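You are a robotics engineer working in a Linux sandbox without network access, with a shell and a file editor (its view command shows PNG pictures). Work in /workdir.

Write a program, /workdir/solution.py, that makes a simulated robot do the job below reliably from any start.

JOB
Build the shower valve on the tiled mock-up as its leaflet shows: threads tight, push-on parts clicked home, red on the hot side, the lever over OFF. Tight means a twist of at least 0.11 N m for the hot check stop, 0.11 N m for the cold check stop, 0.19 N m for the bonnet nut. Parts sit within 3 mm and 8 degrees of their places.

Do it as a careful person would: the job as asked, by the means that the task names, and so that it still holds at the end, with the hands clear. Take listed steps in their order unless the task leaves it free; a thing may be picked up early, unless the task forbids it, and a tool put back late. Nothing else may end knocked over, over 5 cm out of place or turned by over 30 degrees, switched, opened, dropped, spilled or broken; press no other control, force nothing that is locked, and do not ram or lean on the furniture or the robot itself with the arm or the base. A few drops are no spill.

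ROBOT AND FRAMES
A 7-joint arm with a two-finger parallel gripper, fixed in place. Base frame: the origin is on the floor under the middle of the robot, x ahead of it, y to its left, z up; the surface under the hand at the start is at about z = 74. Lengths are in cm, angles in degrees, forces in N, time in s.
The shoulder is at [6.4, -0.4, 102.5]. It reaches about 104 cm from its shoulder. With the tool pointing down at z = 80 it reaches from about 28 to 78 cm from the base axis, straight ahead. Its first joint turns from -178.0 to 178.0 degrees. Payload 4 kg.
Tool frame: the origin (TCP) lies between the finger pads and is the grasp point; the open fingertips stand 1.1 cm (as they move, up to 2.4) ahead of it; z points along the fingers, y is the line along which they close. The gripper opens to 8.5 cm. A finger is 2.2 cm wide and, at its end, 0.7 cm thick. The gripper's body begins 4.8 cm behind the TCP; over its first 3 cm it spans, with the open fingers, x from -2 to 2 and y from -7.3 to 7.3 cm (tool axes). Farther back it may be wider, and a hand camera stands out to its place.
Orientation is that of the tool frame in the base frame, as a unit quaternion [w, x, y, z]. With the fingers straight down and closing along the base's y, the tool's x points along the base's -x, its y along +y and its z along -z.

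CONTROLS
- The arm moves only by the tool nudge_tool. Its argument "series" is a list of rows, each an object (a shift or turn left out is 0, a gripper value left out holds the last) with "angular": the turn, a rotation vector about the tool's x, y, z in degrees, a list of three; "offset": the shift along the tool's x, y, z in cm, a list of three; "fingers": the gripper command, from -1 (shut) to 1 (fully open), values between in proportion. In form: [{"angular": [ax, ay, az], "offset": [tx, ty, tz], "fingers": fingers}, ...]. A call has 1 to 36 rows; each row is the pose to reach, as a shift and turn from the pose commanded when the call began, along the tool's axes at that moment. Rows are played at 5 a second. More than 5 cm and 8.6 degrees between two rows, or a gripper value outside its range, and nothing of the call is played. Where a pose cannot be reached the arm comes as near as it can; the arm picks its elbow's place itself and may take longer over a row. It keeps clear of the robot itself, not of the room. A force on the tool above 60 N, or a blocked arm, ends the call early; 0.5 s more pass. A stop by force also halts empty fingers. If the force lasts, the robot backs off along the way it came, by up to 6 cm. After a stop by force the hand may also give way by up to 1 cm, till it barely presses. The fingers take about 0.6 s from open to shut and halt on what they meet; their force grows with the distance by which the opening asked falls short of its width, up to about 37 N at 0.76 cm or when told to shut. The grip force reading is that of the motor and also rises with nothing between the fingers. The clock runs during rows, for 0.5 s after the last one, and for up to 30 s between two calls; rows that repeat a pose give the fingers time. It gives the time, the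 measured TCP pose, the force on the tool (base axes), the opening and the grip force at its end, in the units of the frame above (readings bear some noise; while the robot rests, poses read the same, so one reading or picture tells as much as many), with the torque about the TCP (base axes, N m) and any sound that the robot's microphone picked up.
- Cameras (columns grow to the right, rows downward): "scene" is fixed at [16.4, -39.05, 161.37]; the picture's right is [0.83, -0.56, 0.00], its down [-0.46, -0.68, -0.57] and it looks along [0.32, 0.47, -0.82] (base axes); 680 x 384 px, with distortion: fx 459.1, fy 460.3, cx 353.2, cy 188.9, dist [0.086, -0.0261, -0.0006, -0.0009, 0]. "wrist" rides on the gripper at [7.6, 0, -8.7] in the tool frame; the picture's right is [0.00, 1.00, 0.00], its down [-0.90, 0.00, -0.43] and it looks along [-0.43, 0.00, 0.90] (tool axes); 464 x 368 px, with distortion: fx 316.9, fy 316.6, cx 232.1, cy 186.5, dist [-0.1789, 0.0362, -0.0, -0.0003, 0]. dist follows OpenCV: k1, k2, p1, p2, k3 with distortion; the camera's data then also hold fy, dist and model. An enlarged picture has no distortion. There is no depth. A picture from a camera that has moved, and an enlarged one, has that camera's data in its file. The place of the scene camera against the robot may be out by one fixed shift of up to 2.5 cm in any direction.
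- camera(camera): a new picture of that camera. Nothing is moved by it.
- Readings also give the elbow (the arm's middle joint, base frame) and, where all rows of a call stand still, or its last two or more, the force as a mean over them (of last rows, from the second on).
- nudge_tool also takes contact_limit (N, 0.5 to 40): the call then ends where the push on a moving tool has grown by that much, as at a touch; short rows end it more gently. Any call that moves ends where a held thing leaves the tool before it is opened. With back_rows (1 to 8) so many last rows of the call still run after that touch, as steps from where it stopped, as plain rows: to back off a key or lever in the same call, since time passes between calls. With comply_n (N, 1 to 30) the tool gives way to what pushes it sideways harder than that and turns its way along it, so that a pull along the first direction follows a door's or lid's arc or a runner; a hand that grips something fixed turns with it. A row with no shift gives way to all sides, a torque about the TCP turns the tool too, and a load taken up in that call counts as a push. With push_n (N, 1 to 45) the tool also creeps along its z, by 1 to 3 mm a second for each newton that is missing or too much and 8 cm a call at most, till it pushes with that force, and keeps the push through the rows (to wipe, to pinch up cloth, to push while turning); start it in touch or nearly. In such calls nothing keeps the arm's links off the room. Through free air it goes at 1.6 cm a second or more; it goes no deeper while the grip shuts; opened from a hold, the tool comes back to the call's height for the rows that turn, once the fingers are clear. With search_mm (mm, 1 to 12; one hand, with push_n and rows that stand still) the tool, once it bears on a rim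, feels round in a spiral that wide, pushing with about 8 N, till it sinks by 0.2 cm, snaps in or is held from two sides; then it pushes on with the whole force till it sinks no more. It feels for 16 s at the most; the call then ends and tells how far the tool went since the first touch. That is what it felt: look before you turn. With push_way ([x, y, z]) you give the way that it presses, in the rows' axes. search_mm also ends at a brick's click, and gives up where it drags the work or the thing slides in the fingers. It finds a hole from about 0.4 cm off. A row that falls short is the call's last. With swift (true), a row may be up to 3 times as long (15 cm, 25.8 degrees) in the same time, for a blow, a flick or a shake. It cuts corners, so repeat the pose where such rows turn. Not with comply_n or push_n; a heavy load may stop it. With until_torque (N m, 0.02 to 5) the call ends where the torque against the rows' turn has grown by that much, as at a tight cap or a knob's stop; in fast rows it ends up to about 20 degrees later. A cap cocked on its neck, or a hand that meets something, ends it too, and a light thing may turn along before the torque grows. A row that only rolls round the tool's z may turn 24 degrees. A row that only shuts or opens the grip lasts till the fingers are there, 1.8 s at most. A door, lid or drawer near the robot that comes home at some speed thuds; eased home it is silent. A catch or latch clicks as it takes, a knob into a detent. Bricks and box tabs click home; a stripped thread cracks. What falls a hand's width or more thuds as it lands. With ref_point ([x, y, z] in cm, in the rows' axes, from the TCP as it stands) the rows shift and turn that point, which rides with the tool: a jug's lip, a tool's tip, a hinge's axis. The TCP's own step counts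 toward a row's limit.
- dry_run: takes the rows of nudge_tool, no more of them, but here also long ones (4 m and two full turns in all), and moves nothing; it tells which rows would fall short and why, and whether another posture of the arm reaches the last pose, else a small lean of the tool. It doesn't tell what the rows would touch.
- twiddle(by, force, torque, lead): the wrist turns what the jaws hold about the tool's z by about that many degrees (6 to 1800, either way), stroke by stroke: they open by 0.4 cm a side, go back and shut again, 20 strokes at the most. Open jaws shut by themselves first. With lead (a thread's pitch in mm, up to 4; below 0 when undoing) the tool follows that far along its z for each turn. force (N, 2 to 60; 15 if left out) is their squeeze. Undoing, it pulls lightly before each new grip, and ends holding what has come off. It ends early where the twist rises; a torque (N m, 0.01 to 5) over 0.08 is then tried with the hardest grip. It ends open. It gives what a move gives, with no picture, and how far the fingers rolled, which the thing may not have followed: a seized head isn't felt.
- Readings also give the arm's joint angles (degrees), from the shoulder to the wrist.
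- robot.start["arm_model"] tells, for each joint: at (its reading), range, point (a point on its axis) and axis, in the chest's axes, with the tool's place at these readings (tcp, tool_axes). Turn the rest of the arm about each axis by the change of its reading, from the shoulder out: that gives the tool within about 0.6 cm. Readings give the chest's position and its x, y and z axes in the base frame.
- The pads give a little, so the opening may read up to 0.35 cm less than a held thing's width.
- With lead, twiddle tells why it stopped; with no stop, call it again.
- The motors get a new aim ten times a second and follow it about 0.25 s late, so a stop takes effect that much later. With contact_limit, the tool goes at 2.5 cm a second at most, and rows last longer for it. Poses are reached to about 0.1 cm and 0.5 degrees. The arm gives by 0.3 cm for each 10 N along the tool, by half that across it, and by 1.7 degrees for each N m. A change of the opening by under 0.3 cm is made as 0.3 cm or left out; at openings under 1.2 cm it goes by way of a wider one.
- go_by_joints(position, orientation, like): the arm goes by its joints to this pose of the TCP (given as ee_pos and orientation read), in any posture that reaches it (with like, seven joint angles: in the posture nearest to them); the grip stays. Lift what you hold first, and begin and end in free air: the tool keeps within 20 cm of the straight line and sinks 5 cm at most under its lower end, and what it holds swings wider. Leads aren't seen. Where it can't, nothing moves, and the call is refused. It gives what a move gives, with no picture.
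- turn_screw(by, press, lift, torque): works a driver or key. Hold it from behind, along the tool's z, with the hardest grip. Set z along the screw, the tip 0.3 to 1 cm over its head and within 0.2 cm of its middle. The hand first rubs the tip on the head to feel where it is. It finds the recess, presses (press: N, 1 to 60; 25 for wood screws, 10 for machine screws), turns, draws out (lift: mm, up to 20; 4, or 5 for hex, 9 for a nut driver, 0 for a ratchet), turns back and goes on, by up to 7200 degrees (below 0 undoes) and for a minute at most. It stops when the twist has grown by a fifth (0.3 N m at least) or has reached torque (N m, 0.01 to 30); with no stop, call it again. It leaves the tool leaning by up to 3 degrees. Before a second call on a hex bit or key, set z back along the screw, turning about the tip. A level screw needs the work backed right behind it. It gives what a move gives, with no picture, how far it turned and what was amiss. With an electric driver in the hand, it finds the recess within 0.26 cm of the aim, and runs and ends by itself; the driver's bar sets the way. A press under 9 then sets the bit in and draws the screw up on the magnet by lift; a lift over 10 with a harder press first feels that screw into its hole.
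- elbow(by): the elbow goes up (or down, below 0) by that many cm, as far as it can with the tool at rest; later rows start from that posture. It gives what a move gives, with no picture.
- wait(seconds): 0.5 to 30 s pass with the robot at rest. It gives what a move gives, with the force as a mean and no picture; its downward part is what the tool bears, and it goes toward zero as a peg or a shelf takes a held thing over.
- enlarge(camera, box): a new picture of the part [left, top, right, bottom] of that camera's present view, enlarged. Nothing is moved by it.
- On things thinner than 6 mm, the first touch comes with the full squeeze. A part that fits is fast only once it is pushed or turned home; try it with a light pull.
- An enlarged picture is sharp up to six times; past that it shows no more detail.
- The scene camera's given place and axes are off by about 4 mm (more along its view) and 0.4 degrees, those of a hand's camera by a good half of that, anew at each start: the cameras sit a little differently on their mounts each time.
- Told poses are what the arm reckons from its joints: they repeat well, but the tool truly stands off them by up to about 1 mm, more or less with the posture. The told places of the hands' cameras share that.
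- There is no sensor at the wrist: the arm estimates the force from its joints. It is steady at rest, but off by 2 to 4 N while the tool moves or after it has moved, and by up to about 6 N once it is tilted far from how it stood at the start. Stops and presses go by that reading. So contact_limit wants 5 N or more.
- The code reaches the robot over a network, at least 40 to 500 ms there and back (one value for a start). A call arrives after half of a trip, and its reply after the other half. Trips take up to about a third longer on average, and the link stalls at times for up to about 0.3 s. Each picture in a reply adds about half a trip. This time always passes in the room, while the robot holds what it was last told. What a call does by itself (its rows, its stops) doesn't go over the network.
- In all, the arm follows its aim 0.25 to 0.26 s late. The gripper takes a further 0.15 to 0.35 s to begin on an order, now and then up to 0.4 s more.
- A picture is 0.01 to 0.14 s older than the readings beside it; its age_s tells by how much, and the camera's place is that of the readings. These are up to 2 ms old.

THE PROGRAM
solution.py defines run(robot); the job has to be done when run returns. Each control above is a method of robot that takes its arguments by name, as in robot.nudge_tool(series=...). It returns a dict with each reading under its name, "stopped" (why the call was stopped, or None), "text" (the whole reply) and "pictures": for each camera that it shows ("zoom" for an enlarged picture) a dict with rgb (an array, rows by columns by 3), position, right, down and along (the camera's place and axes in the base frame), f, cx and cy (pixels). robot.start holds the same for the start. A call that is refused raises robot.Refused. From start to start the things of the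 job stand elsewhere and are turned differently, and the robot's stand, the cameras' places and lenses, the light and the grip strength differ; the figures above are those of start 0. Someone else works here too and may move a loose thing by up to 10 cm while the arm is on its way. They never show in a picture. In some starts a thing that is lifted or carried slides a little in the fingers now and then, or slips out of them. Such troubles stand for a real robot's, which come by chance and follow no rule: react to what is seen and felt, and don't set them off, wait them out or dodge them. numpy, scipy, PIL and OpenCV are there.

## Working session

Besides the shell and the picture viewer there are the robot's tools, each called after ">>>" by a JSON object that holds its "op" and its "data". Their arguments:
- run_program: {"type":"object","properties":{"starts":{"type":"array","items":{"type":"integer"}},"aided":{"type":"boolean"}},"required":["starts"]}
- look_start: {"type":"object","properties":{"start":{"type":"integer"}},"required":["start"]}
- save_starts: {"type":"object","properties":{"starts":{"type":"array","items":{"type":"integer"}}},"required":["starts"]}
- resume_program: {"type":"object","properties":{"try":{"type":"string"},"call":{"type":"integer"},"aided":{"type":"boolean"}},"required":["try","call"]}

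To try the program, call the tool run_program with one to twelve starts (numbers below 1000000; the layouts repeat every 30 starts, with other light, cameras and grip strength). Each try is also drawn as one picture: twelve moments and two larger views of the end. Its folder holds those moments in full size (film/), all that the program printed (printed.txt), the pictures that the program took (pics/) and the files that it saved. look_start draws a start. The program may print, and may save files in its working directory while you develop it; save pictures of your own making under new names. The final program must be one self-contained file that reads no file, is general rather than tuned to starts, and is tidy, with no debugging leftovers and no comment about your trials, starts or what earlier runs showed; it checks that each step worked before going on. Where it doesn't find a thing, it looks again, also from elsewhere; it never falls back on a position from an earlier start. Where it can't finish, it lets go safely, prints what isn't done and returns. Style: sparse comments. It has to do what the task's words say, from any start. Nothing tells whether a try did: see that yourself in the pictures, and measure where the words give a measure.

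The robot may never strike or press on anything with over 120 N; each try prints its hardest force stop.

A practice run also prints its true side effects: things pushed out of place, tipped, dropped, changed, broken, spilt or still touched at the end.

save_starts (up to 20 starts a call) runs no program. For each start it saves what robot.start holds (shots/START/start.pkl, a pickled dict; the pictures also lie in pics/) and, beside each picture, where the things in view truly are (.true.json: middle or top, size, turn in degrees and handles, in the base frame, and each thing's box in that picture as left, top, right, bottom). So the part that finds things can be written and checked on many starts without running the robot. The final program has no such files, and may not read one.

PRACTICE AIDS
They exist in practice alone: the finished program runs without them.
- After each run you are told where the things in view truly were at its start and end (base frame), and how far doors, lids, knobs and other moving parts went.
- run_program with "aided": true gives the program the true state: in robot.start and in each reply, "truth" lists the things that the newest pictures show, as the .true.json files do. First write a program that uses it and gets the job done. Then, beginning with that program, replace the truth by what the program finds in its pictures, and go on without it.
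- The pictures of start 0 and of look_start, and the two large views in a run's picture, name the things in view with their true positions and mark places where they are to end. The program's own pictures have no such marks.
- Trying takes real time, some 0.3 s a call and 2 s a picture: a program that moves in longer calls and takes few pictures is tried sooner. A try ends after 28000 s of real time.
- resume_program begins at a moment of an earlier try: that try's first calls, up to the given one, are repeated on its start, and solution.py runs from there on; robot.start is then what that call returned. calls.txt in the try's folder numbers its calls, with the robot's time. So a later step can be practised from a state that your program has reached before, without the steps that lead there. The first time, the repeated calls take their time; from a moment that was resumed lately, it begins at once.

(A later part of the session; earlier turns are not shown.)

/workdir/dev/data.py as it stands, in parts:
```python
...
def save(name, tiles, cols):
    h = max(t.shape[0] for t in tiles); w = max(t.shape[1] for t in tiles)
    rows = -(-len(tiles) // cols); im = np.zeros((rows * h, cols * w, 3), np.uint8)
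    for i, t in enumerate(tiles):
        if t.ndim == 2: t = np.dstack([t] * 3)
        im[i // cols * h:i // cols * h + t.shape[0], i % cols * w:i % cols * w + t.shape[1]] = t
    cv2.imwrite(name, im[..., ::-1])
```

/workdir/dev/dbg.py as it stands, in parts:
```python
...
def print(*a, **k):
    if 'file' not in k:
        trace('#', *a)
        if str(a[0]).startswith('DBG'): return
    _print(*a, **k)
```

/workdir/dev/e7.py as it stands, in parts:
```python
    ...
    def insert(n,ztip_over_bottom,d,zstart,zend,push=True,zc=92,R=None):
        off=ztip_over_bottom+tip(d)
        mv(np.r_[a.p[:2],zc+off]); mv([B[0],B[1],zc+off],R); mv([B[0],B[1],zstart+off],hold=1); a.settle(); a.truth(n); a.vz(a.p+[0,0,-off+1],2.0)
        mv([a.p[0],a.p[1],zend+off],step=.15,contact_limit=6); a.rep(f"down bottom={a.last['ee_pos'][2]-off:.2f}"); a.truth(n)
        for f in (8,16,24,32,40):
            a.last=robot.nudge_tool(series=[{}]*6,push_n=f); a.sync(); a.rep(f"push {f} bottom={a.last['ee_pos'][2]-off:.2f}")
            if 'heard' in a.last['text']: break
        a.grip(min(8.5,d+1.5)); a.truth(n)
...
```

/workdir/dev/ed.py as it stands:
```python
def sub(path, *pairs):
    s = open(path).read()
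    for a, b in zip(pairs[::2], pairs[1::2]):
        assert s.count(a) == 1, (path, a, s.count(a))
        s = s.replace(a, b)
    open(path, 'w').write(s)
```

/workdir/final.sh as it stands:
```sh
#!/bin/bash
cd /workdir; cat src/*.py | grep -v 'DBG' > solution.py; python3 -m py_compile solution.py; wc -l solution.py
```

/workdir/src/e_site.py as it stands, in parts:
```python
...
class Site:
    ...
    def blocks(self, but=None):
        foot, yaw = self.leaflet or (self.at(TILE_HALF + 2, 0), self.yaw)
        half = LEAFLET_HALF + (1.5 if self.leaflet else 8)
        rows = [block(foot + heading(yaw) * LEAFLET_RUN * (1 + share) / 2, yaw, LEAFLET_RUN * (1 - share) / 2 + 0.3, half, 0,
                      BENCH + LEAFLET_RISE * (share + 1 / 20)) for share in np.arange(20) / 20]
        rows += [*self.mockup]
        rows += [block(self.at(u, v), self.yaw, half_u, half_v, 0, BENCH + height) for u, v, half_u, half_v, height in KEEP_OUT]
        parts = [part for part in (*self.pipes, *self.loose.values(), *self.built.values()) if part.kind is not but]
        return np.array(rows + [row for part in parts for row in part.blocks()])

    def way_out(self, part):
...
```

```bash
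cd /workdir && python3 - <<'E'
import sys
sys.path.insert(0,'dev')
from ed import sub
sub('src/e_site.py', "        rows += [*self.mockup]\n", "")
sub('src/e_site.py', "        return np.array(rows + [row for part in parts for row in part.blocks()])\n", "        return np.array([*rows, *self.mockup, *(row for part in parts for row in part.blocks())])\n")
E
./final.sh; grep -c "DBG\|pickle\|truth" solution.py; awk 'length>130{print FILENAME": "FNR": "length}' solution.py; python3 -m pyflakes solution.py 2>/dev/null; cp solution.py dev/final_v3.py; sed -n 1,400p solution.py
```

```text
1774 solution.py
0
"""Builds the shower valve on the tiled mock-up. Lengths in cm, angles in degrees."""
import functools
import itertools
import math
from dataclasses import dataclass, replace

import cv2
import numpy as np
from scipy import ndimage
from scipy.optimize import least_squares
from scipy.spatial.transform import Rotation
from scipy.stats import qmc

UP = np.array([0.0, 0.0, 1.0])
BENCH = 74.0
TILE = BENCH + 5.8
TILE_HALF, SLOT_U, SLOT_V, STUD_V, LABEL_V = 11.0, 3.2, 7.2, 5.5, 9.3
PIPE_END, PIPE_Z = TILE_HALF + 1.1, BENCH + 2.7
LEAFLET_HALF, LEAFLET_RUN, LEAFLET_RISE = 21.0, 18.6, 26.5
LENS = np.array([7.56, 0.0, -8.75])
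LENS_AXES = np.array([[0, 1, 0], [-0.9026, 0, -0.4305], [-0.4305, 0, 0.9026]]).T
LENS_TILT = 25.5


class Trouble(Exception):
    """A step did not work; it may be tried again."""


class Dropped(Trouble):
    """The held part left the fingers."""


class GiveUp(Exception):
    """The job cannot go on."""


# ---------------------------------------------------------------- geometry

def unit(v):
    v = np.asarray(v, float)
    return v / np.maximum(np.linalg.norm(v, axis=-1, keepdims=True), 1e-9)


def wrap(angle):
    return (angle + 180.0) % 360.0 - 180.0


def heading(angle):
    return np.array([math.cos(math.radians(angle)), math.sin(math.radians(angle)), 0.0])


def bearing(v):
    return math.degrees(math.atan2(v[1], v[0]))


def turn(axis, angle):
    return cv2.Rodrigues(np.asarray(axis, float) * math.radians(angle))[0]


def rotvec(R):
    return Rotation.from_matrix(R).as_rotvec(degrees=True)


def at_height(p, z):
    return np.array([p[0], p[1], z], float)


def hand_axes(yaw, tilt=0.0, bank=0.0):
    """Fingers down; the camera stands toward yaw, the fingers lean that way by tilt and the jaws slope by bank."""
    return np.column_stack([heading(yaw), heading(yaw - 90), -UP]) @ turn([1, 0, 0], bank) @ turn([0, 1, 0], tilt)


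def hand_angles(R):
    yaw = bearing(R[:, 1]) + 90
    return yaw, math.degrees(math.atan2(R[:, 2] @ heading(yaw), R[:, 0] @ heading(yaw))), -math.degrees(math.asin(R[2, 1]))


def fingertip(width):
    """How far the fingertips stand ahead of the TCP at this opening."""
    return 1.1 + 0.925 * (math.sqrt(5.715 ** 2 - (width / 2 - 0.49) ** 2) - 4.304)


def angle_about(axis, a, b):
    return math.degrees(math.atan2(np.cross(a, b) @ axis, a @ b))


class Reach:
    """The arm's postures with the elbow straight up."""

    def __init__(self, start):
        model = start["arm_model"]
        points = np.array(model["point"]) @ np.array(start["chest axes"]) + start["chest position"]
        self.shoulder = at_height(points[0], points[1][2])
        self.upper, self.fore = np.linalg.norm(points[3] - points[1]), np.linalg.norm(points[5] - points[3])
        self.hand = np.linalg.norm(np.subtract(model["tcp"], model["point"][5]))
        self.longest = self.upper + self.fore - 0.8

    def azimuth(self, p):
        return bearing(p - self.shoulder)

    def radius(self, p):
        return math.hypot(*(p - self.shoulder)[:2])

    def joints(self, p, R):
        wrist = p - R[:, 2] * self.hand - self.shoulder
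        span = min(max(np.linalg.norm(wrist), 15), self.upper + self.fore - 0.01)
        elbow = math.acos((span ** 2 - self.upper ** 2 - self.fore ** 2) / (2 * self.upper * self.fore))
        lift = math.atan2(math.hypot(*wrist[:2]), wrist[2]) - math.asin(self.fore * math.sin(elbow) / span)
        out, side = heading(bearing(wrist)), heading(bearing(wrist) + 90)
        forearm = math.sin(lift + elbow) * out + math.cos(lift + elbow) * UP
        hinge = unit(np.cross(forearm, R[:, 2]))
        return np.array([bearing(wrist), math.degrees(lift), 0, math.degrees(elbow),
                         angle_about(-forearm, side, hinge), angle_about(hinge, forearm, R[:, 2]),
                         angle_about(-R[:, 2], hinge, -R[:, 1])])

    def pose(self, q):
        side = heading(q[0] + 90)
        upper, fore = turn(side, q[1]) @ UP, turn(side, q[1] + q[3]) @ UP
        hinge = turn(-fore, q[4]) @ side
        z = turn(hinge, q[5]) @ fore
        y = turn(-z, q[6]) @ -hinge
        return self.shoulder + self.upper * upper + self.fore * fore + self.hand * z, np.column_stack([np.cross(y, z), y, z])

    def room(self, p, R):
        """About how many degrees are left in the most strained joint; below 0 the pose is out of reach."""
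        q = self.joints(p, R)
        spare = self.longest - np.linalg.norm(p - R[:, 2] * self.hand - self.shoulder)
        return min(4 * spare, 2 * q[1] - 10, 138 - q[3], 100 - abs(q[4]), 112 - q[5], q[5] - 12, 168 - abs(q[6]))


# ---------------------------------------------------------------- the parts

class Lathe:
    """A turned body. Its profile runs round its section, outside up, in rows of radius, height and the paint from there on."""

    def __init__(self, profile, p=(0, 0, 0), R=np.eye(3)):
        self.p, self.R = np.array(p, float), R
        self.corners = np.array([row[:2] for row in profile], float)
        self.paints = [row[2] if len(row) > 2 else None for row in profile]
        self.runs = np.roll(self.corners, -1, axis=0) - self.corners
        self.normals = unit(self.runs[:, ::-1] * [1, -1])
        section = np.zeros((500, 1000), np.uint8)
        outlines = [np.int32((self.corners * (side, 1) * 50 + (500, 10)).round()) for side in (1, -1)]
        for outline in outlines:
            cv2.fillPoly(section, [outline], 1)
        self.section = cv2.erode(section, np.ones((5, 5)))[:, 500:] > 0

    def round(self, rh, angles):
        r, h = np.moveaxis(np.asarray(rh), -1, 0)
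        return np.stack(np.broadcast_arrays(r * np.cos(angles), r * np.sin(angles), h), -1) @ self.R.T

    def edges(self, eye):
        """Points on the rims that face the eye and on the outline seen from it, each with its piece of the edge."""
        rows, local = [], (eye - self.p) @ self.R
        for i, corner in enumerate(self.corners):
            if corner[0] > 0:
                angles = np.linspace(0, 2 * np.pi, int(16 + 10 * corner[0] ** 0.7), endpoint=False)
                points = self.round(corner, angles) + self.p
                facing = [(self.round(n, angles) * unit(eye - points)).sum(1) for n in self.normals[[i - 1, i]]]
                pieces = self.round((corner[0] * angles[1], 0), angles + np.pi / 2)
                rows.append(np.hstack([points, pieces])[np.max(facing, axis=0) > 0.04])
        for corner, run, normal in zip(self.corners, self.runs, self.normals):
            lean = (normal @ corner - normal[1] * local[2]) / max(normal[0] * math.hypot(*local[:2]), 1e-6)
            if run[1] > 0.4 and abs(lean) < 0.95:
                for angle in math.atan2(local[1], local[0]) + math.acos(lean) * np.array([1, -1]):
                    shares = np.linspace(0, 1, int(4 + 2.5 * run[1]))[1:-1, None]
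                    points = self.round(corner + shares * run, angle) + self.p
                    rows.append(np.hstack([points, np.broadcast_to(self.round(run / len(shares), angle), points.shape)]))
        return np.vstack(rows)

    def patches(self, eye):
        """Points on the painted faces that the eye looks at, each with its paint's number."""
        rows = [np.zeros((0, 4))]
        for corner, run, normal, paint in zip(self.corners, self.runs, self.normals, self.paints):
            length = np.linalg.norm(run)
            if paint and length > 0.22:
                angles = np.linspace(0, 2 * np.pi, 14, endpoint=False)
                for share in np.linspace(0, 1, int(3 + length))[1:-1] ** (2 if corner[0] == -run[0] else 1):
                    points = self.round(corner + share * run, angles) + self.p
                    facing = (self.round(normal, angles) * unit(eye - points)).sum(1) > 0.4
                    rows.append(np.column_stack([points, np.full(14, list(PAINTS).index(paint))])[facing])
        return np.vstack(rows)

    def skin(self, spacing):
        rings = [corner + share * run for corner, run in zip(self.corners, self.runs)
                 for share in np.arange(0, 1, spacing / np.linalg.norm(run))]
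        points = [self.round(ring, np.linspace(0, 2 * np.pi, int(9 + 6 * ring[0] / spacing))) for ring in rings]
        return np.vstack(points) + self.p

    def blocks(self, p, R):
        axis = R @ self.R[:, 2]
        flat = math.hypot(*axis[:2])
        for corner, run in zip(self.corners, self.runs):
            if run[1] > 0.35:
                radius, middle = corner[0] + max(run[0], 0), p + R @ self.p + axis * (corner[1] + run[1] / 2)
                top = middle[2] + abs(axis[2]) * (run[1] / 2 + 0.1) + flat * radius
                rounding = abs(axis[2]) * radius
                yield block(middle, bearing(axis), flat * (run[1] / 2 + 0.2), radius - rounding, rounding, top)

    def holds(self, points):
        local = (points - self.p) @ self.R
        rows, columns = local[..., 2] * 50 + 10.5, np.hypot(local[..., 0], local[..., 1]) * 50 + 0.5
        return self.section[np.clip(rows, 0, 499).astype(int), np.minimum(columns, 499).astype(int)]


UPRIGHT, LYING, AS_HELD = (0, 0), (90, 0), "as held"


@dataclass(eq=False)
class Kind:
    """A part as built in: z is its axis, x its handle or the way to OFF, and the origin lies under its foot."""
    name: str
    bodies: list
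    grips: tuple = ()      # from which height to which the jaws may take it, its width there, and the end they may not pass
    floor: float = 0.0     # the fingertips stay this far over its foot when it is set in
    entry: float = 0.0     # its foot over the tile when it is set in
    home: float = 0.0      # its foot over the tile at the end
    press: tuple = ()      # the opening and the height with which the fingertips bear on it
    torque: float = 0.0    # for threads, in N m
    clicks: bool = False
    side: float = 0.0      # from the valve's middle toward HOT
    rests: tuple = (UPRIGHT, LYING, (180, 0))  # the ways it can lie, as tipped by and spun by; the usual one first

    def __post_init__(self):
        angles = np.linspace(0, 2 * np.pi, 12, endpoint=False)
        self.hull = np.vstack([b.round(c, angles) + b.p for b in self.bodies for c in b.corners if c[0] > 0])
        self.radius, self.height = self.bodies[0].corners.max(0)
        self.keyed = len(self.bodies) > 1
        self.lying = (90, 90) if self.keyed else LYING
        self.span = 2 * np.linalg.norm(self.hull - UP * self.height / 2, axis=1).max()
        self.skin = np.vstack([body.skin(min(self.span / 12, 0.8)) for body in self.bodies])

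    def resting(self, rest, middle, yaw, level):
        """The part in one of its rests on a level top."""
        R = turn(UP, yaw) @ turn([0, 1, 0], rest[0]) @ turn(UP, rest[1])
        return Part(self, at_height(middle - R[:, 2] * self.height / 2, level - (self.hull @ R[2]).min()), R)


@dataclass(eq=False)
class Part:
    kind: Kind
    p: np.ndarray
    R: np.ndarray
    score: float = 0.0     # how well it agreed with the pictures, up to 1
    evidence: float = 0.0  # the same, summed along its edges
    views: tuple = ()      # the close looks that it was fitted to

    @property
    def axis(self):
        return self.R[:, 2]

    @property
    def middle(self):
        return self.p + self.axis * self.kind.height / 2

    @property
    def hull(self):
        return self.kind.hull @ self.R.T + self.p

    @property
    def skin(self):
        return self.kind.skin @ self.R.T + self.p

    @property
    def slanted(self):
        return abs(self.axis[2]) < 0.995

    @property
    def leans(self):
        """Whether it lies in none of its rests."""
        return all(abs(math.cos(math.radians(tip)) - self.axis[2]) > 1e-6 for tip, _ in self.kind.rests)

    def shifted(self, move, spin):
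        R = turn(spin, 1) @ self.R
        return Part(self.kind, self.middle + move - R[:, 2] * self.kind.height / 2, R)

    def squared_to(self, R):
        """A round part spun about its axis so that its y lies along the jaws and its x points away from the hand."""
        if self.kind.keyed:
            return self
        x = R[:, 2] if abs(R[:, 1] @ self.axis) > 0.9 else unit(np.cross(R[:, 1], self.axis))
        x = x if x @ R[:, 2] > -1e-6 else -x
        return Part(self.kind, self.p, np.column_stack([x, np.cross(self.axis, x), self.axis]))

    def out_of(self, p, R):
        """From the axes of a frame to those that the frame is given in."""
        return replace(self, p=p + R @ self.p, R=R @ self.R)

    def into(self, p, R):
        return self.out_of(-p @ R, R.T)

    def blocks(self, first=0):
        return [row for body in self.kind.bodies[first:] for row in body.blocks(self.p, self.R)]

    def hides(self, points, eye):
        local, steps = (points - self.p) @ self.R, np.arange(0.07, min(self.kind.span + 1, 10), 0.12)
        rays = local[:, None] + steps[:, None] * unit((eye - self.p) @ self.R - local)[:, None]
        return np.any([body.holds(rays).any(1) for body in self.kind.bodies], axis=0)

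    def seen_from(self, eye, others=()):
        """Edge points, their pieces of edge, painted points and their paints, less those that it or the others hide."""
        def clear(rows):
            rows = np.vstack(rows)
            points = rows[:, :3] @ self.R.T + self.p
            free = ~np.any([part.hides(points, eye) for part in (self, *others)], axis=0)
            return points[free], rows[free, 3:]

        bodies, local = self.kind.bodies, (eye - self.p) @ self.R
        edges, pieces = clear([body.edges(local) for body in bodies])
        patches, paints = clear([body.patches(local) for body in bodies])
        return edges, pieces @ self.R.T, patches, paints[:, 0].astype(int)


def check_stop(name, paint, side):
    body = Lathe([(0, 0.9), (0.62, 0.9), (0.62, 0, "brass"), (1.05, 0, "brass"), (1.05, 1.07, paint), (1.06, 1.89, paint),
                  (0.98, 2.01, paint), (0, 2.01)])
    return Kind(name, [body], grips=[(0.6, 1.9, 2.1, 0)], floor=0.5, entry=-0.1, home=-0.6, press=(0, 2.0),
                torque=0.18, side=side)


def dot(paint, y):
    return Lathe([(1.0, 0, paint), (0, 0)], (0, y, 1.95))


# Against the tile, in logarithms: red over green, green over blue, green; then how far each may be off.
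PAINTS = {"red": (1.32, 0.19, -0.95, 0.4, 0.3, 0.8), "blue": (-0.26, -0.53, -0.45, 0.3, 0.35, 0.8),
          "orange": (0.88, 0.8, -0.55, 0.2, 0.4, 0.8), "brass": (0.54, 0.92, -0.5, 0.18, 0.4, 0.8),
          "white": (0.22, 0.06, 0.28, 0.13, 0.13, 0.36), "black": (0.25, 0.05, -1.15, 0.22, 0.22, 0.6),
          "chrome": (0.25, 0.15, -0.2, 0.4, 0.4, 1.2)}
VALVE = Kind("valve body", [Lathe([(0, 0), (2.6, 0), (2.6, 1.8), (2.1, 1.8), (2.1, 3.2), (1.8, 3.2), (1.8, 0.2), (0, 0.2)])],
             home=-2.0)
PIPE = Kind("pipe end", [Lathe([(0, 0), (0.8, 0), (0.8, 3), (0, 3)])])
HOT_STOP = check_stop("hot check stop", "red", STUD_V)
COLD_STOP = check_stop("cold check stop", "blue", -STUD_V)
CARTRIDGE = Kind(
    "mixer cartridge",
    [Lathe([(0, 0, "white"), (1.57, 0, "white"), (1.75, 0.2, "white"), (1.75, 0.73, "black"), (1.75, 0.88, "white"),
            (1.75, 1.93, "black"), (1.75, 2.08, "white"), (1.75, 4.44, "white"), (0.47, 4.5, "brass"),
            (0.45, 8.46, "brass"), (0, 8.46)])],
    grips=[(2.6, 4.4, 3.5, 0), (5.0, 7.2, 0.9, -1)], floor=1.6, entry=0.1, home=-1.8, press=(1.7, 4.5), clicks=True,
    rests=(LYING, UPRIGHT))
NUT = Kind(
    "bonnet nut",
    [Lathe([(2.17, 0), (2.34, 0, "brass"), (2.34, 2.68, "brass"), (1.18, 2.68), (1.18, 2.38, "brass"), (2.17, 2.38)])],
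    grips=[(0.6, 2.6, 4.65, 0)], floor=0.6, entry=0.85, home=0.4, press=(2.8, 2.7), torque=0.3)
RING = Kind(
    "scald limit ring",
    [Lathe([(0.54, 0.15), (0.69, 0, "orange"), (1.05, 0, "orange"), (1.05, 1.6, "orange"), (0.69, 1.6), (0.54, 1.45)])],
    grips=[(0.2, 1.5, 2.1, 0)], floor=0.6, entry=2.7, home=2.7, press=(1.3, 1.6), rests=(UPRIGHT, LYING))
SLEEVE = Kind(
    "chrome sleeve",
    [Lathe([(2.42, 0), (2.62, 0, "chrome"), (2.62, 4.7), (2.44, 5.0, "chrome"), (1.19, 5.0), (1.19, 4.7), (2.42, 4.7)])],
    grips=[(2.2, 4.8, 5.2, 0), (0.2, 2.8, 5.2, 0)], floor=2.0, entry=-0.2, home=-0.2, press=(3.0, 5.0))
PLATE = Kind(
    "trim plate",
    [Lathe([(2.69, 1.4), (7.0, 1.4), (8.2, 0), (8.5, 0), (8.5, 0.8), (6.92, 1.92), (2.93, 1.92), (2.93, 3.3), (2.69, 3.3)]),
     dot("red", -5.0), dot("blue", 5.0)],
    grips=[(2.1, 3.25, 5.85, -1)], floor=2.2, entry=0.0, home=0.0, press=(7.0, 2.0), rests=(UPRIGHT,))
SPLINE = Kind(
    "handle spline",
    [Lathe([(0, 1.6), (0.52, 1.6), (0.52, 0.13), (0.65, 0, "black"), (0.9, 0, "black"), (0.9, 2.05, "black"),
            (0.75, 2.2, "black"), (0, 2.2)])],
    grips=[(0.3, 2.05, 1.8, 0)], floor=0.1, entry=5.2, home=5.1, press=(0, 2.2), clicks=True,
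    rests=(LYING, UPRIGHT, (180, 0)))
LEVER = Kind(
    "lever",
    [Lathe([(0.95, 2.2), (0.95, 0, "chrome"), (1.99, 0, "chrome"), (1.99, 3.25), (1.79, 3.6, "chrome"), (0.75, 3.6),
            (0.62, 3.45), (0.62, 2.2)]),
     Lathe([(0, 0), (0.62, 0, "chrome"), (0.62, 6.45), (0, 6.45)], (2.0, 0, 2.8), turn([0, 1, 0], 90))],
    grips=[(0.8, 3.2, 4.0, 0), (0.2, 1.9, 4.0, 1)], floor=0.8, entry=5.15, home=5.0, press=(1.6, 3.6), clicks=True,
    rests=(UPRIGHT, (180, 0), (90, 80), (90, -80)))
CAP = Kind(
    "index cap",
    [Lathe([(0, 0, "white"), (0.52, 0, "white"), (0.56, 0.68, "white"), (0.98, 0.68), (1.1, 0.8, "white"), (1.1, 1.39),
            (0.98, 1.51, "white"), (0, 1.51)])],
    grips=[(0.7, 1.4, 2.2, 0)], floor=0.8, entry=8.15, home=8.0, press=(0, 1.5), clicks=True,
    rests=(UPRIGHT, (180, 0), (51, 0), LYING))
STEPS = [HOT_STOP, COLD_STOP, CARTRIDGE, NUT, RING, SLEEVE, PLATE, SPLINE, LEVER, CAP]


# ---------------------------------------------------------------- pictures

class View:
    """A picture and the place it was taken from. Camera axes are the columns right, down, along."""

    def __init__(self, picture):
        self.rgb = picture["rgb"].astype(np.float32)
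        self.told = np.array(picture["position"]), np.column_stack([picture[k] for k in ("right", "down", "along")])
        self.origin, self.axes = self.told
        self.f = np.array([picture["f"], picture.get("fy", picture["f"])])
        self.middle = np.array([picture["cx"], picture["cy"]]) - 0.5
        self.dist = np.array(picture.get("dist", np.zeros(5)), float)
        self.size = np.array(self.rgb.shape[1::-1])
        self.log = np.log(self.rgb + 12)
        self.fields = {}

    def mount(self, shift, error):
        """Corrects the told place by a shift in base axes and an error (move, turn) in the camera's axes."""
        origin, axes = self.told
        self.origin = origin - shift + axes @ error[:3]
```

>>> {"op": "run_program", "data": {"starts": [150,151,152,153,154,155,156,157,158,159,184]}}

```text
start 150: the program ran to its end; ended at 1105 s after 488 calls; force stops 0; side effects: none; picture: runs/035_start150/film.png
truly, at the start (base frame, cm): scald limit ring middle [65.2, -5.6, 74.8], turned 154.0 degrees; chrome sleeve middle [36.8, -20.5, 76.5], turned 81.0 degrees; shower trim plate middle [42.2, 24.6, 75.6], turned 90.0 degrees; hot check stop middle [35.2, -13.2, 75.0], turned 112.0 degrees; cold check stop middle [44.5, 4.2, 75.0], turned -56.0 degrees; mixer cartridge middle [64.1, -17.9, 75.7], turned -116.0 degrees; bonnet nut middle [56.7, -8.6, 75.3], turned 31.0 degrees; handle spline middle [59.8, -26.2, 74.9], turned 137.0 degrees; shower lever middle [71.3, 30.3, 75.8], turned 8.0 degrees; index cap middle [78.6, -19.4, 74.7], turned 144.0 degrees
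truly, at the end (base frame, cm): chrome sleeve middle [60.0, 8.0, 82.1], turned 156.0 degrees; shower trim plate middle [60.1, 8.0, 81.4], turned -90.0 degrees; shower lever middle [56.8, 8.0, 86.6], turned -90.0 degrees; index cap middle [60.0, 8.0, 88.6], turned 169.0 degrees
lever: it is not where it was
lever: it is turned by 7 degrees
lever: it is turned by 7 degrees
The valve is built.

start 151: the program ran to its end; ended at 1039 s after 417 calls; force stops 0; side effects: none; picture: runs/035_start151/film.png
truly, at the start (base frame, cm): scald limit ring middle [50.9, -40.6, 74.8], turned 62.0 degrees; chrome sleeve middle [83.9, -28.4, 76.5], turned -55.0 degrees; shower trim plate middle [49.9, 23.8, 75.6], turned -60.0 degrees; hot check stop middle [58.2, -22.0, 75.0], turned -113.0 degrees; cold check stop middle [42.8, -39.7, 75.0], turned 79.0 degrees; mixer cartridge middle [64.7, -31.9, 75.7], turned -125.0 degrees; bonnet nut middle [62.2, -44.2, 75.3], turned 40.0 degrees; handle spline middle [51.0, -24.6, 74.9], turned 107.0 degrees; shower lever middle [76.9, 28.9, 75.8], turned -133.0 degrees; index cap middle [36.2, -11.1, 74.7], turned 112.0 degrees; blue pex stub middle [31.7, -74.8, 88.8], turned -175.0 degrees
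truly, at the end (base frame, cm): chrome sleeve middle [60.1, -2.0, 82.1], turned -144.0 degrees; shower trim plate middle [60.1, -2.1, 81.4], turned -90.0 degrees; shower lever middle [56.8, -2.0, 86.6], turned -90.0 degrees; index cap middle [60.0, -2.0, 88.6], turned 132.0 degrees
The valve is built.

start 152: the program ran to its end; ended at 1076 s after 430 calls; force stops 0; side effects: none; picture: runs/035_start152/film.png
truly, at the start (base frame, cm): scald limit ring middle [73.9, -13.9, 74.8], turned -155.0 degrees; chrome sleeve middle [69.7, -23.6, 76.5], turned 113.0 degrees; shower trim plate middle [51.1, 21.9, 75.6], turned -173.0 degrees; hot check stop middle [44.8, -20.9, 75.0], turned 120.0 degrees; cold check stop middle [68.3, -11.1, 75.0], turned 155.0 degrees; mixer cartridge middle [57.8, -21.1, 75.7], turned 157.0 degrees; bonnet nut middle [47.3, 2.1, 75.3], turned -106.0 degrees; handle spline middle [53.4, -10.3, 74.9], turned -148.0 degrees; shower lever middle [82.8, 32.8, 75.8], turned -155.0 degrees; index cap middle [79.1, -36.2, 74.7], turned 137.0 degrees; air fill nipple middle [57.0, 49.2, 77.4], turned -90.0 degrees; hammer arrestor middle [64.0, 49.2, 78.9], turned -90.0 degrees; test gauge middle [71.0, 49.2, 78.6], turned -90.0 degrees; blue riser pipe middle [57.0, 55.8, 77.6], turned -90.0 degrees
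truly, at the end (base frame, cm): chrome sleeve middle [65.0, 3.0, 82.1], turned 179.0 degrees; shower trim plate middle [65.0, 3.0, 81.4], turned -90.0 degrees; shower lever middle [61.8, 3.0, 86.6], turned -90.0 degrees; index cap middle [65.0, 3.0, 88.6], turned -162.0 degrees
mixer cartridge: it is not where it was
The valve is built.

start 153: the program ran to its end; ended at 1158 s after 453 calls; force stops 0; side effects: none; picture: runs/035_start153/film.png
truly, at the start (base frame, cm): scald limit ring middle [26.7, -35.9, 74.8], turned 121.0 degrees; chrome sleeve middle [8.5, -57.2, 76.5], turned 59.0 degrees; shower trim plate middle [49.5, -20.7, 75.6], turned -39.0 degrees; hot check stop middle [23.2, -67.5, 75.0], turned 13.0 degrees; cold check stop middle [35.1, -64.2, 75.0], turned 131.0 degrees; mixer cartridge middle [30.8, -79.8, 75.7], turned -171.0 degrees; bonnet nut middle [21.1, -60.4, 75.3], turned -91.0 degrees; shower lever middle [64.0, -33.7, 75.8], turned 120.0 degrees; index cap middle [27.6, -40.9, 74.7], turned -145.0 degrees; air fill nipple middle [71.6, -9.0, 77.4], turned -135.0 degrees; hammer arrestor middle [76.5, -14.0, 78.9], turned -135.0 degrees
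truly, at the end (base frame, cm): chrome sleeve middle [44.6, -47.4, 82.1], turned 59.0 degrees; shower trim plate middle [44.6, -47.5, 81.4], turned -135.0 degrees; shower lever middle [42.3, -45.1, 86.6], turned -135.0 degrees; index cap middle [44.6, -47.4, 88.6], turned -129.0 degrees
The valve is built.

start 154: the program ran to its end; ended at 1270 s after 531 calls; force stops 0; side effects: none; picture: runs/035_start154/film.png
truly, at the start (base frame, cm): scald limit ring middle [71.4, -8.3, 74.8], turned 132.0 degrees; chrome sleeve middle [54.2, -20.7, 76.5], turned -128.0 degrees; shower trim plate middle [57.0, 27.5, 75.6], turned 43.0 degrees; hot check stop middle [46.7, -17.8, 75.0], turned 144.0 degrees; cold check stop middle [65.5, -13.4, 75.0], turned 12.0 degrees; mixer cartridge middle [52.9, -10.9, 75.7], turned -175.0 degrees; bonnet nut middle [63.1, -27.6, 75.3], turned 147.0 degrees; handle spline middle [46.6, -3.4, 74.9], turned 174.0 degrees; shower lever middle [77.5, 25.6, 75.8], turned -134.0 degrees; index cap middle [46.1, -22.8, 74.7], turned 85.0 degrees; blue pex stub middle [31.7, -64.8, 88.8], turned -175.0 degrees
truly, at the end (base frame, cm): chrome sleeve middle [60.0, 7.9, 82.1], turned -63.0 degrees; shower trim plate middle [60.0, 7.9, 81.4], turned -90.0 degrees; shower lever middle [56.8, 8.0, 86.6], turned -90.0 degrees; index cap middle [60.0, 8.0, 88.6], turned -70.0 degrees
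index cap: the part slipped out of the fingers
The valve is built.

start 155: the program ran to its end; ended at 1076 s after 459 calls; force stops 0; side effects: none; picture: runs/035_start155/film.png
truly, at the start (base frame, cm): scald limit ring middle [52.1, -20.7, 74.8], turned -89.0 degrees; chrome sleeve middle [45.4, -11.4, 76.5], turned -36.0 degrees; shower trim plate middle [46.3, 18.8, 75.6], turned 108.0 degrees; hot check stop middle [60.2, -20.6, 75.0], turned -118.0 degrees; cold check stop middle [56.2, -38.7, 75.0], turned -16.0 degrees; mixer cartridge middle [82.1, -19.7, 75.7], turned -105.0 degrees; bonnet nut middle [71.1, -19.0, 75.3], turned -153.0 degrees; handle spline middle [83.6, -31.9, 74.9], turned -146.0 degrees; shower lever middle [72.3, 19.5, 75.8], turned -166.0 degrees; index cap middle [53.1, -33.4, 74.7], turned -99.0 degrees
truly, at the end (base frame, cm): chrome sleeve middle [65.0, 3.0, 82.1], turned 33.0 degrees; shower trim plate middle [65.0, 3.1, 81.4], turned -90.0 degrees; shower lever middle [61.8, 3.0, 86.6], turned -90.0 degrees; index cap middle [65.0, 3.0, 88.6], turned -59.0 degrees
The valve is built.

start 156: the program ran to its end; ended at 972 s after 423 calls; force stops 0; side effects: none; picture: runs/035_start156/film.png
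truly, at the start (base frame, cm): scald limit ring middle [15.8, -52.0, 74.8], turned -86.0 degrees; chrome sleeve middle [39.7, -61.8, 76.5], turned 113.0 degrees; shower trim plate middle [58.4, -17.0, 75.6], turned 70.0 degrees; hot check stop middle [23.9, -67.9, 75.0], turned 166.0 degrees; cold check stop middle [30.0, -51.7, 75.0], turned 44.0 degrees; mixer cartridge middle [30.1, -29.0, 75.7], turned -27.0 degrees; bonnet nut middle [16.7, -43.4, 75.3], turned 53.0 degrees; handle spline middle [21.8, -37.5, 74.9], turned -177.0 degrees; shower lever middle [82.2, -19.1, 75.8], turned 79.0 degrees; index cap middle [32.0, -47.6, 74.7], turned -92.0 degrees
truly, at the end (base frame, cm): chrome sleeve middle [51.6, -40.3, 82.1], turned 154.0 degrees; shower trim plate middle [51.7, -40.4, 81.4], turned -136.0 degrees; shower lever middle [49.4, -38.0, 86.6], turned -135.0 degrees; index cap middle [51.7, -40.3, 88.6], turned -77.0 degrees
trim plate: it is not where it was
The valve is built.

start 157: the program ran to its end; ended at 1075 s after 430 calls; force stops 0; side effects: none; picture: runs/035_start157/film.png
truly, at the start (base frame, cm): scald limit ring middle [34.4, -24.9, 74.8], turned 60.0 degrees; chrome sleeve middle [45.9, -6.9, 76.5], turned 54.0 degrees; shower trim plate middle [43.4, 26.3, 75.6], turned -109.0 degrees; hot check stop middle [72.3, -24.6, 75.0], turned -121.0 degrees; cold check stop middle [73.0, -18.0, 75.0], turned 165.0 degrees; mixer cartridge middle [61.0, -24.1, 75.7], turned 26.0 degrees; bonnet nut middle [47.9, -36.2, 75.3], turned -100.0 degrees; handle spline middle [51.4, -30.3, 74.9], turned 111.0 degrees; shower lever middle [67.6, 20.7, 75.8], turned 18.0 degrees; index cap middle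 [57.2, -16.8, 74.7], turned 179.0 degrees
truly, at the end (base frame, cm): chrome sleeve middle [59.9, -2.0, 82.1], turned 21.0 degrees; shower trim plate middle [60.0, -2.0, 81.4], turned -90.0 degrees; shower lever middle [56.8, -2.0, 86.6], turned -90.0 degrees; index cap middle [60.0, -2.0, 88.6], turned -91.0 degrees
hot check stop: the part slipped out of the fingers
The valve is built.

start 158: the program ran to its end; ended at 994 s after 410 calls; force stops 0; side effects: none; picture: runs/035_start158/film.png
truly, at the start (base frame, cm): scald limit ring middle [21.1, -59.7, 74.8], turned -95.0 degrees; chrome sleeve middle [34.0, -44.7, 76.5], turned -10.0 degrees; shower trim plate middle [62.0, -10.7, 75.6], turned -100.0 degrees; hot check stop middle [35.8, -71.9, 75.0], turned -34.0 degrees; cold check stop middle [28.3, -60.7, 75.0], turned -88.0 degrees; mixer cartridge middle [40.2, -54.1, 75.7], turned 45.0 degrees; bonnet nut middle [23.8, -39.9, 75.3], turned -9.0 degrees; handle spline middle [52.6, -55.5, 74.9], turned 116.0 degrees; shower lever middle [72.9, -30.0, 75.8], turned -70.0 degrees; index cap middle [35.5, -63.3, 74.7], turned -167.0 degrees; blue pex stub middle [-16.3, -68.3, 88.8], turned 140.0 degrees
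truly, at the end (base frame, cm): chrome sleeve middle [55.2, -36.8, 82.1], turned 51.0 degrees; shower trim plate middle [55.2, -36.9, 81.4], turned -136.0 degrees; shower lever middle [52.9, -34.5, 86.6], turned -135.0 degrees; index cap middle [55.2, -36.8, 88.6], turned -142.0 degrees
The valve is built.

start 159: the program ran to its end; ended at 1458 s after 504 calls; force stops 0; side effects: none; picture: runs/035_start159/film.png
truly, at the start (base frame, cm): scald limit ring middle [47.2, -24.8, 74.8], turned 83.0 degrees; chrome sleeve middle [55.4, -37.6, 76.5], turned 166.0 degrees; shower trim plate middle [52.2, 17.7, 75.6], turned 31.0 degrees; hot check stop middle [73.9, -13.1, 75.0], turned 95.0 degrees; cold check stop middle [77.6, -31.0, 75.0], turned 119.0 degrees; mixer cartridge middle [33.8, -8.6, 75.7], turned -152.0 degrees; bonnet nut middle [62.8, -26.6, 75.3], turned 76.0 degrees; handle spline middle [68.2, -35.7, 74.9], turned 14.0 degrees; shower lever middle [82.5, 26.5, 75.8], turned -48.0 degrees; index cap middle [36.3, -36.7, 74.7], turned 16.0 degrees; hammer arrestor middle [59.0, 44.2, 78.9], turned -90.0 degrees; air fill nipple middle [52.0, 44.2, 77.4], turned -90.0 degrees; test gauge middle [66.0, 44.2, 78.6], turned -90.0 degrees; blue riser pipe middle [52.0, 50.8, 77.6], turned -90.0 degrees; red riser pipe middle [59.0, 50.8, 77.6], turned -90.0 degrees; white riser pipe middle [66.0, 50.8, 77.6], turned -90.0 degrees
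truly, at the end (base frame, cm): chrome sleeve middle [60.0, -2.0, 82.1], turned 161.0 degrees; shower trim plate middle [60.0, -2.1, 81.4], turned -90.0 degrees; shower lever middle [56.8, -2.0, 86.6], turned -90.0 degrees; index cap middle [60.0, -2.0, 88.6], turned 66.0 degrees
looking for the lever: the arm fell short of its aim
The valve is built.

start 184: the program ran to its end; ended at 976 s after 411 calls; force stops 0; side effects: none; picture: runs/035_start184/film.png
truly, at the start (base frame, cm): scald limit ring middle [71.4, -8.3, 74.8], turned 132.0 degrees; chrome sleeve middle [54.2, -20.7, 76.5], turned -128.0 degrees; shower trim plate middle [57.0, 27.5, 75.6], turned 43.0 degrees; hot check stop middle [46.7, -17.8, 75.0], turned 144.0 degrees; cold check stop middle [65.5, -13.4, 75.0], turned 12.0 degrees; mixer cartridge middle [52.9, -10.9, 75.7], turned -175.0 degrees; bonnet nut middle [63.1, -27.6, 75.3], turned 147.0 degrees; handle spline middle [46.6, -3.4, 74.9], turned 174.0 degrees; shower lever middle [77.5, 25.6, 75.8], turned -134.0 degrees; index cap middle [46.1, -22.8, 74.7], turned 85.0 degrees
truly, at the end (base frame, cm): chrome sleeve middle [60.0, 8.0, 82.1], turned -62.0 degrees; shower trim plate middle [60.1, 8.0, 81.4], turned -90.0 degrees; shower lever middle [56.8, 8.0, 86.6], turned -91.0 degrees; index cap middle [60.0, 8.0, 88.6], turned 114.0 degrees
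The valve is built.
```

View /workdir/runs/035_start154/film.png

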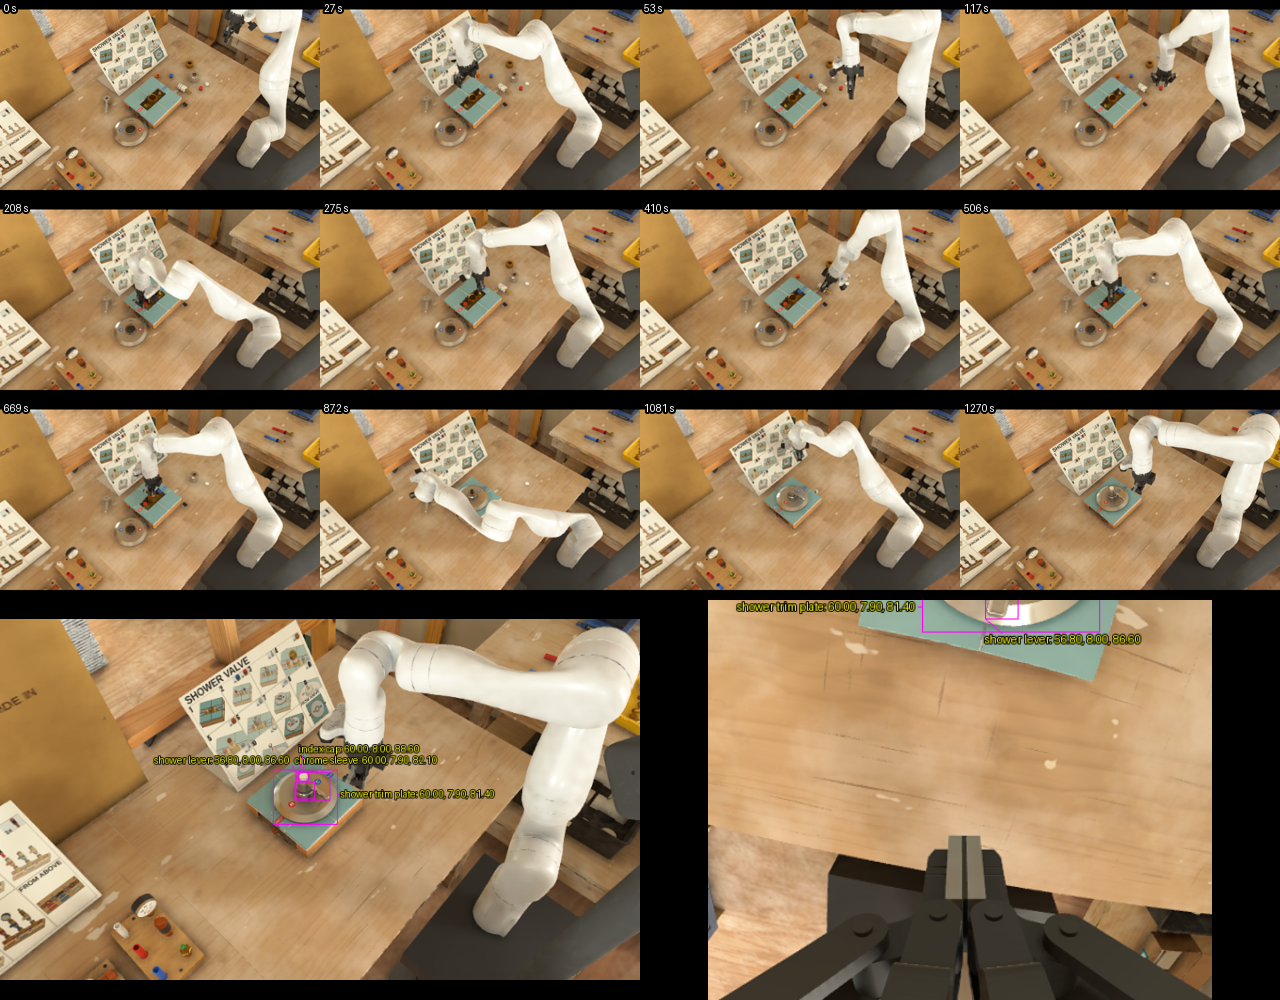

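View /workdir/runs/035_start150/film.png

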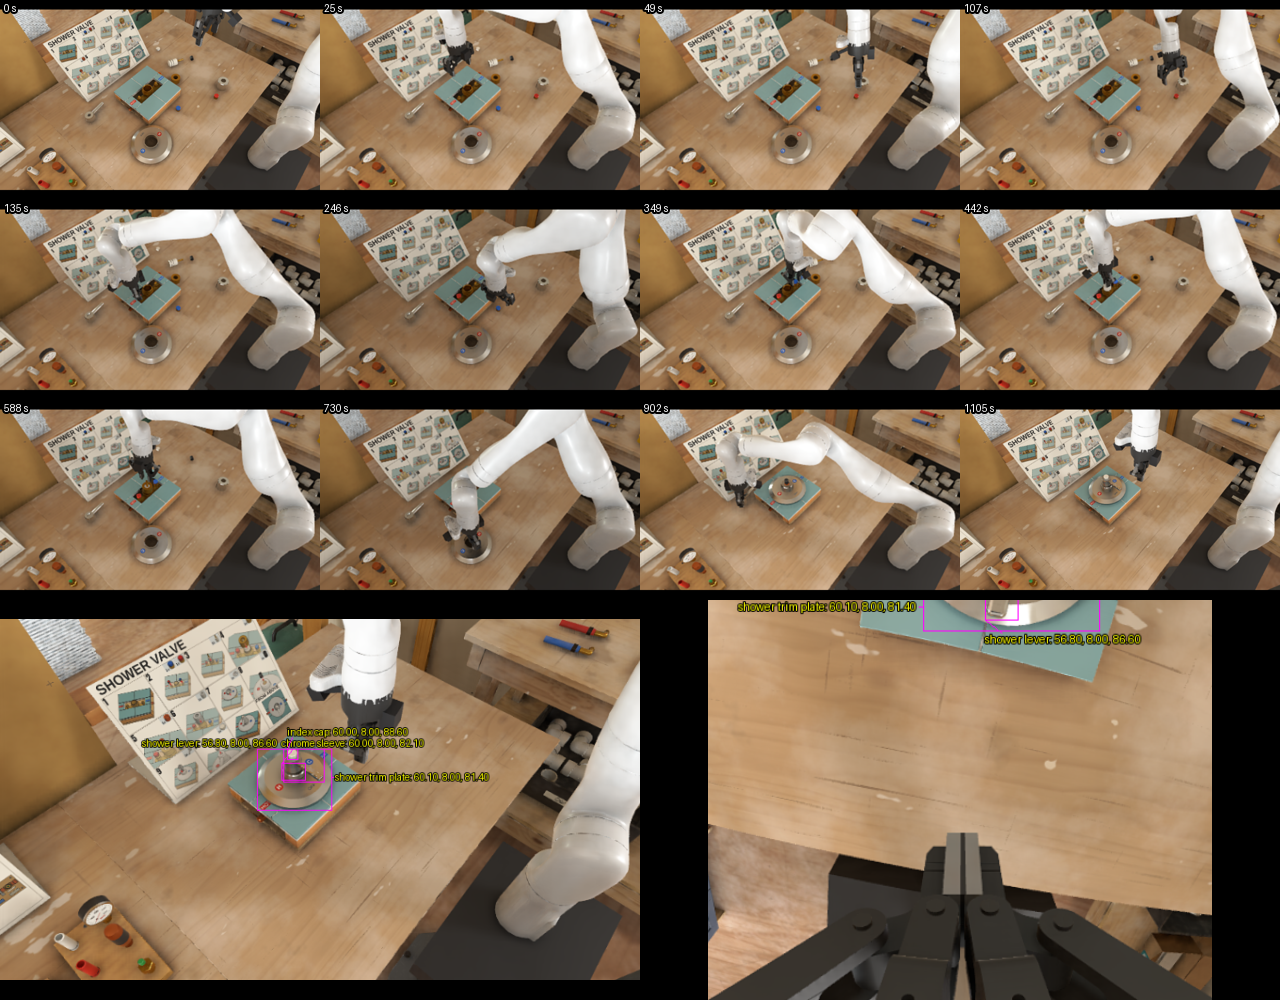

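```bash
cd /workdir && ls runs/035_start150 runs/035_start150/film && for d in runs/035_start*; do echo "== $d"; cat $d/printed.txt; done; head -5 runs/035_start150/calls.txt
```

```text
runs/035_start150:
calls.txt
film
film.png
pics
printed.txt
solution.py

runs/035_start150/film:
00_0s.png
01_25s.png
02_49s.png
03_107s.png
04_135s.png
05_246s.png
06_349s.png
07_442s.png
08_588s.png
09_730s.png
10_902s.png
11_1105s.png
== runs/035_start150
lever: it is not where it was
lever: it is turned by 7 degrees
lever: it is turned by 7 degrees
The valve is built.
== runs/035_start151
The valve is built.
== runs/035_start152
mixer cartridge: it is not where it was
The valve is built.
== runs/035_start153
The valve is built.
== runs/035_start154
index cap: the part slipped out of the fingers
The valve is built.
== runs/035_start155
The valve is built.
== runs/035_start156
trim plate: it is not where it was
The valve is built.
== runs/035_start157
hot check stop: the part slipped out of the fingers
The valve is built.
== runs/035_start158
The valve is built.
== runs/035_start159
looking for the lever: the arm fell short of its aim
The valve is built.
== runs/035_start184
The valve is built.
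1 3.9 s nudge_tool
2 6.9 s nudge_tool
3 10.2 s nudge_tool
4 11.6 s elbow
5 11.9 s camera
```

```bash
cd /workdir && python3 - <<'E'
from PIL import Image, ImageDraw
import glob
fs=[sorted(glob.glob(d+'/film/11_*.png'))[0] for d in sorted(glob.glob('runs/035_start*'))]
ims=[Image.open(f).convert('RGB') for f in fs]
print(ims[0].size)
W,H=480,270
m=Image.new('RGB',(W*3,H*4))
for i,(f,im) in enumerate(zip(fs,ims)):
    t=im.resize((W,H),Image.LANCZOS); ImageDraw.Draw(t).text((4,4),f.split('/')[1],fill='yellow')
    m.paste(t,((i%3)*W,(i//3)*H))
m.save('pics/ends035.png')
E
for d in runs/035_start*; do echo "$d twiddles: $(grep -c twiddle $d/calls.txt)"; done
```

```text
(640, 400)
runs/035_start150 twiddles: 6
runs/035_start151 twiddles: 6
runs/035_start152 twiddles: 6
runs/035_start153 twiddles: 6
runs/035_start154 twiddles: 6
runs/035_start155 twiddles: 6
runs/035_start156 twiddles: 6
runs/035_start157 twiddles: 6
runs/035_start158 twiddles: 6
runs/035_start159 twiddles: 6
runs/035_start184 twiddles: 6
```

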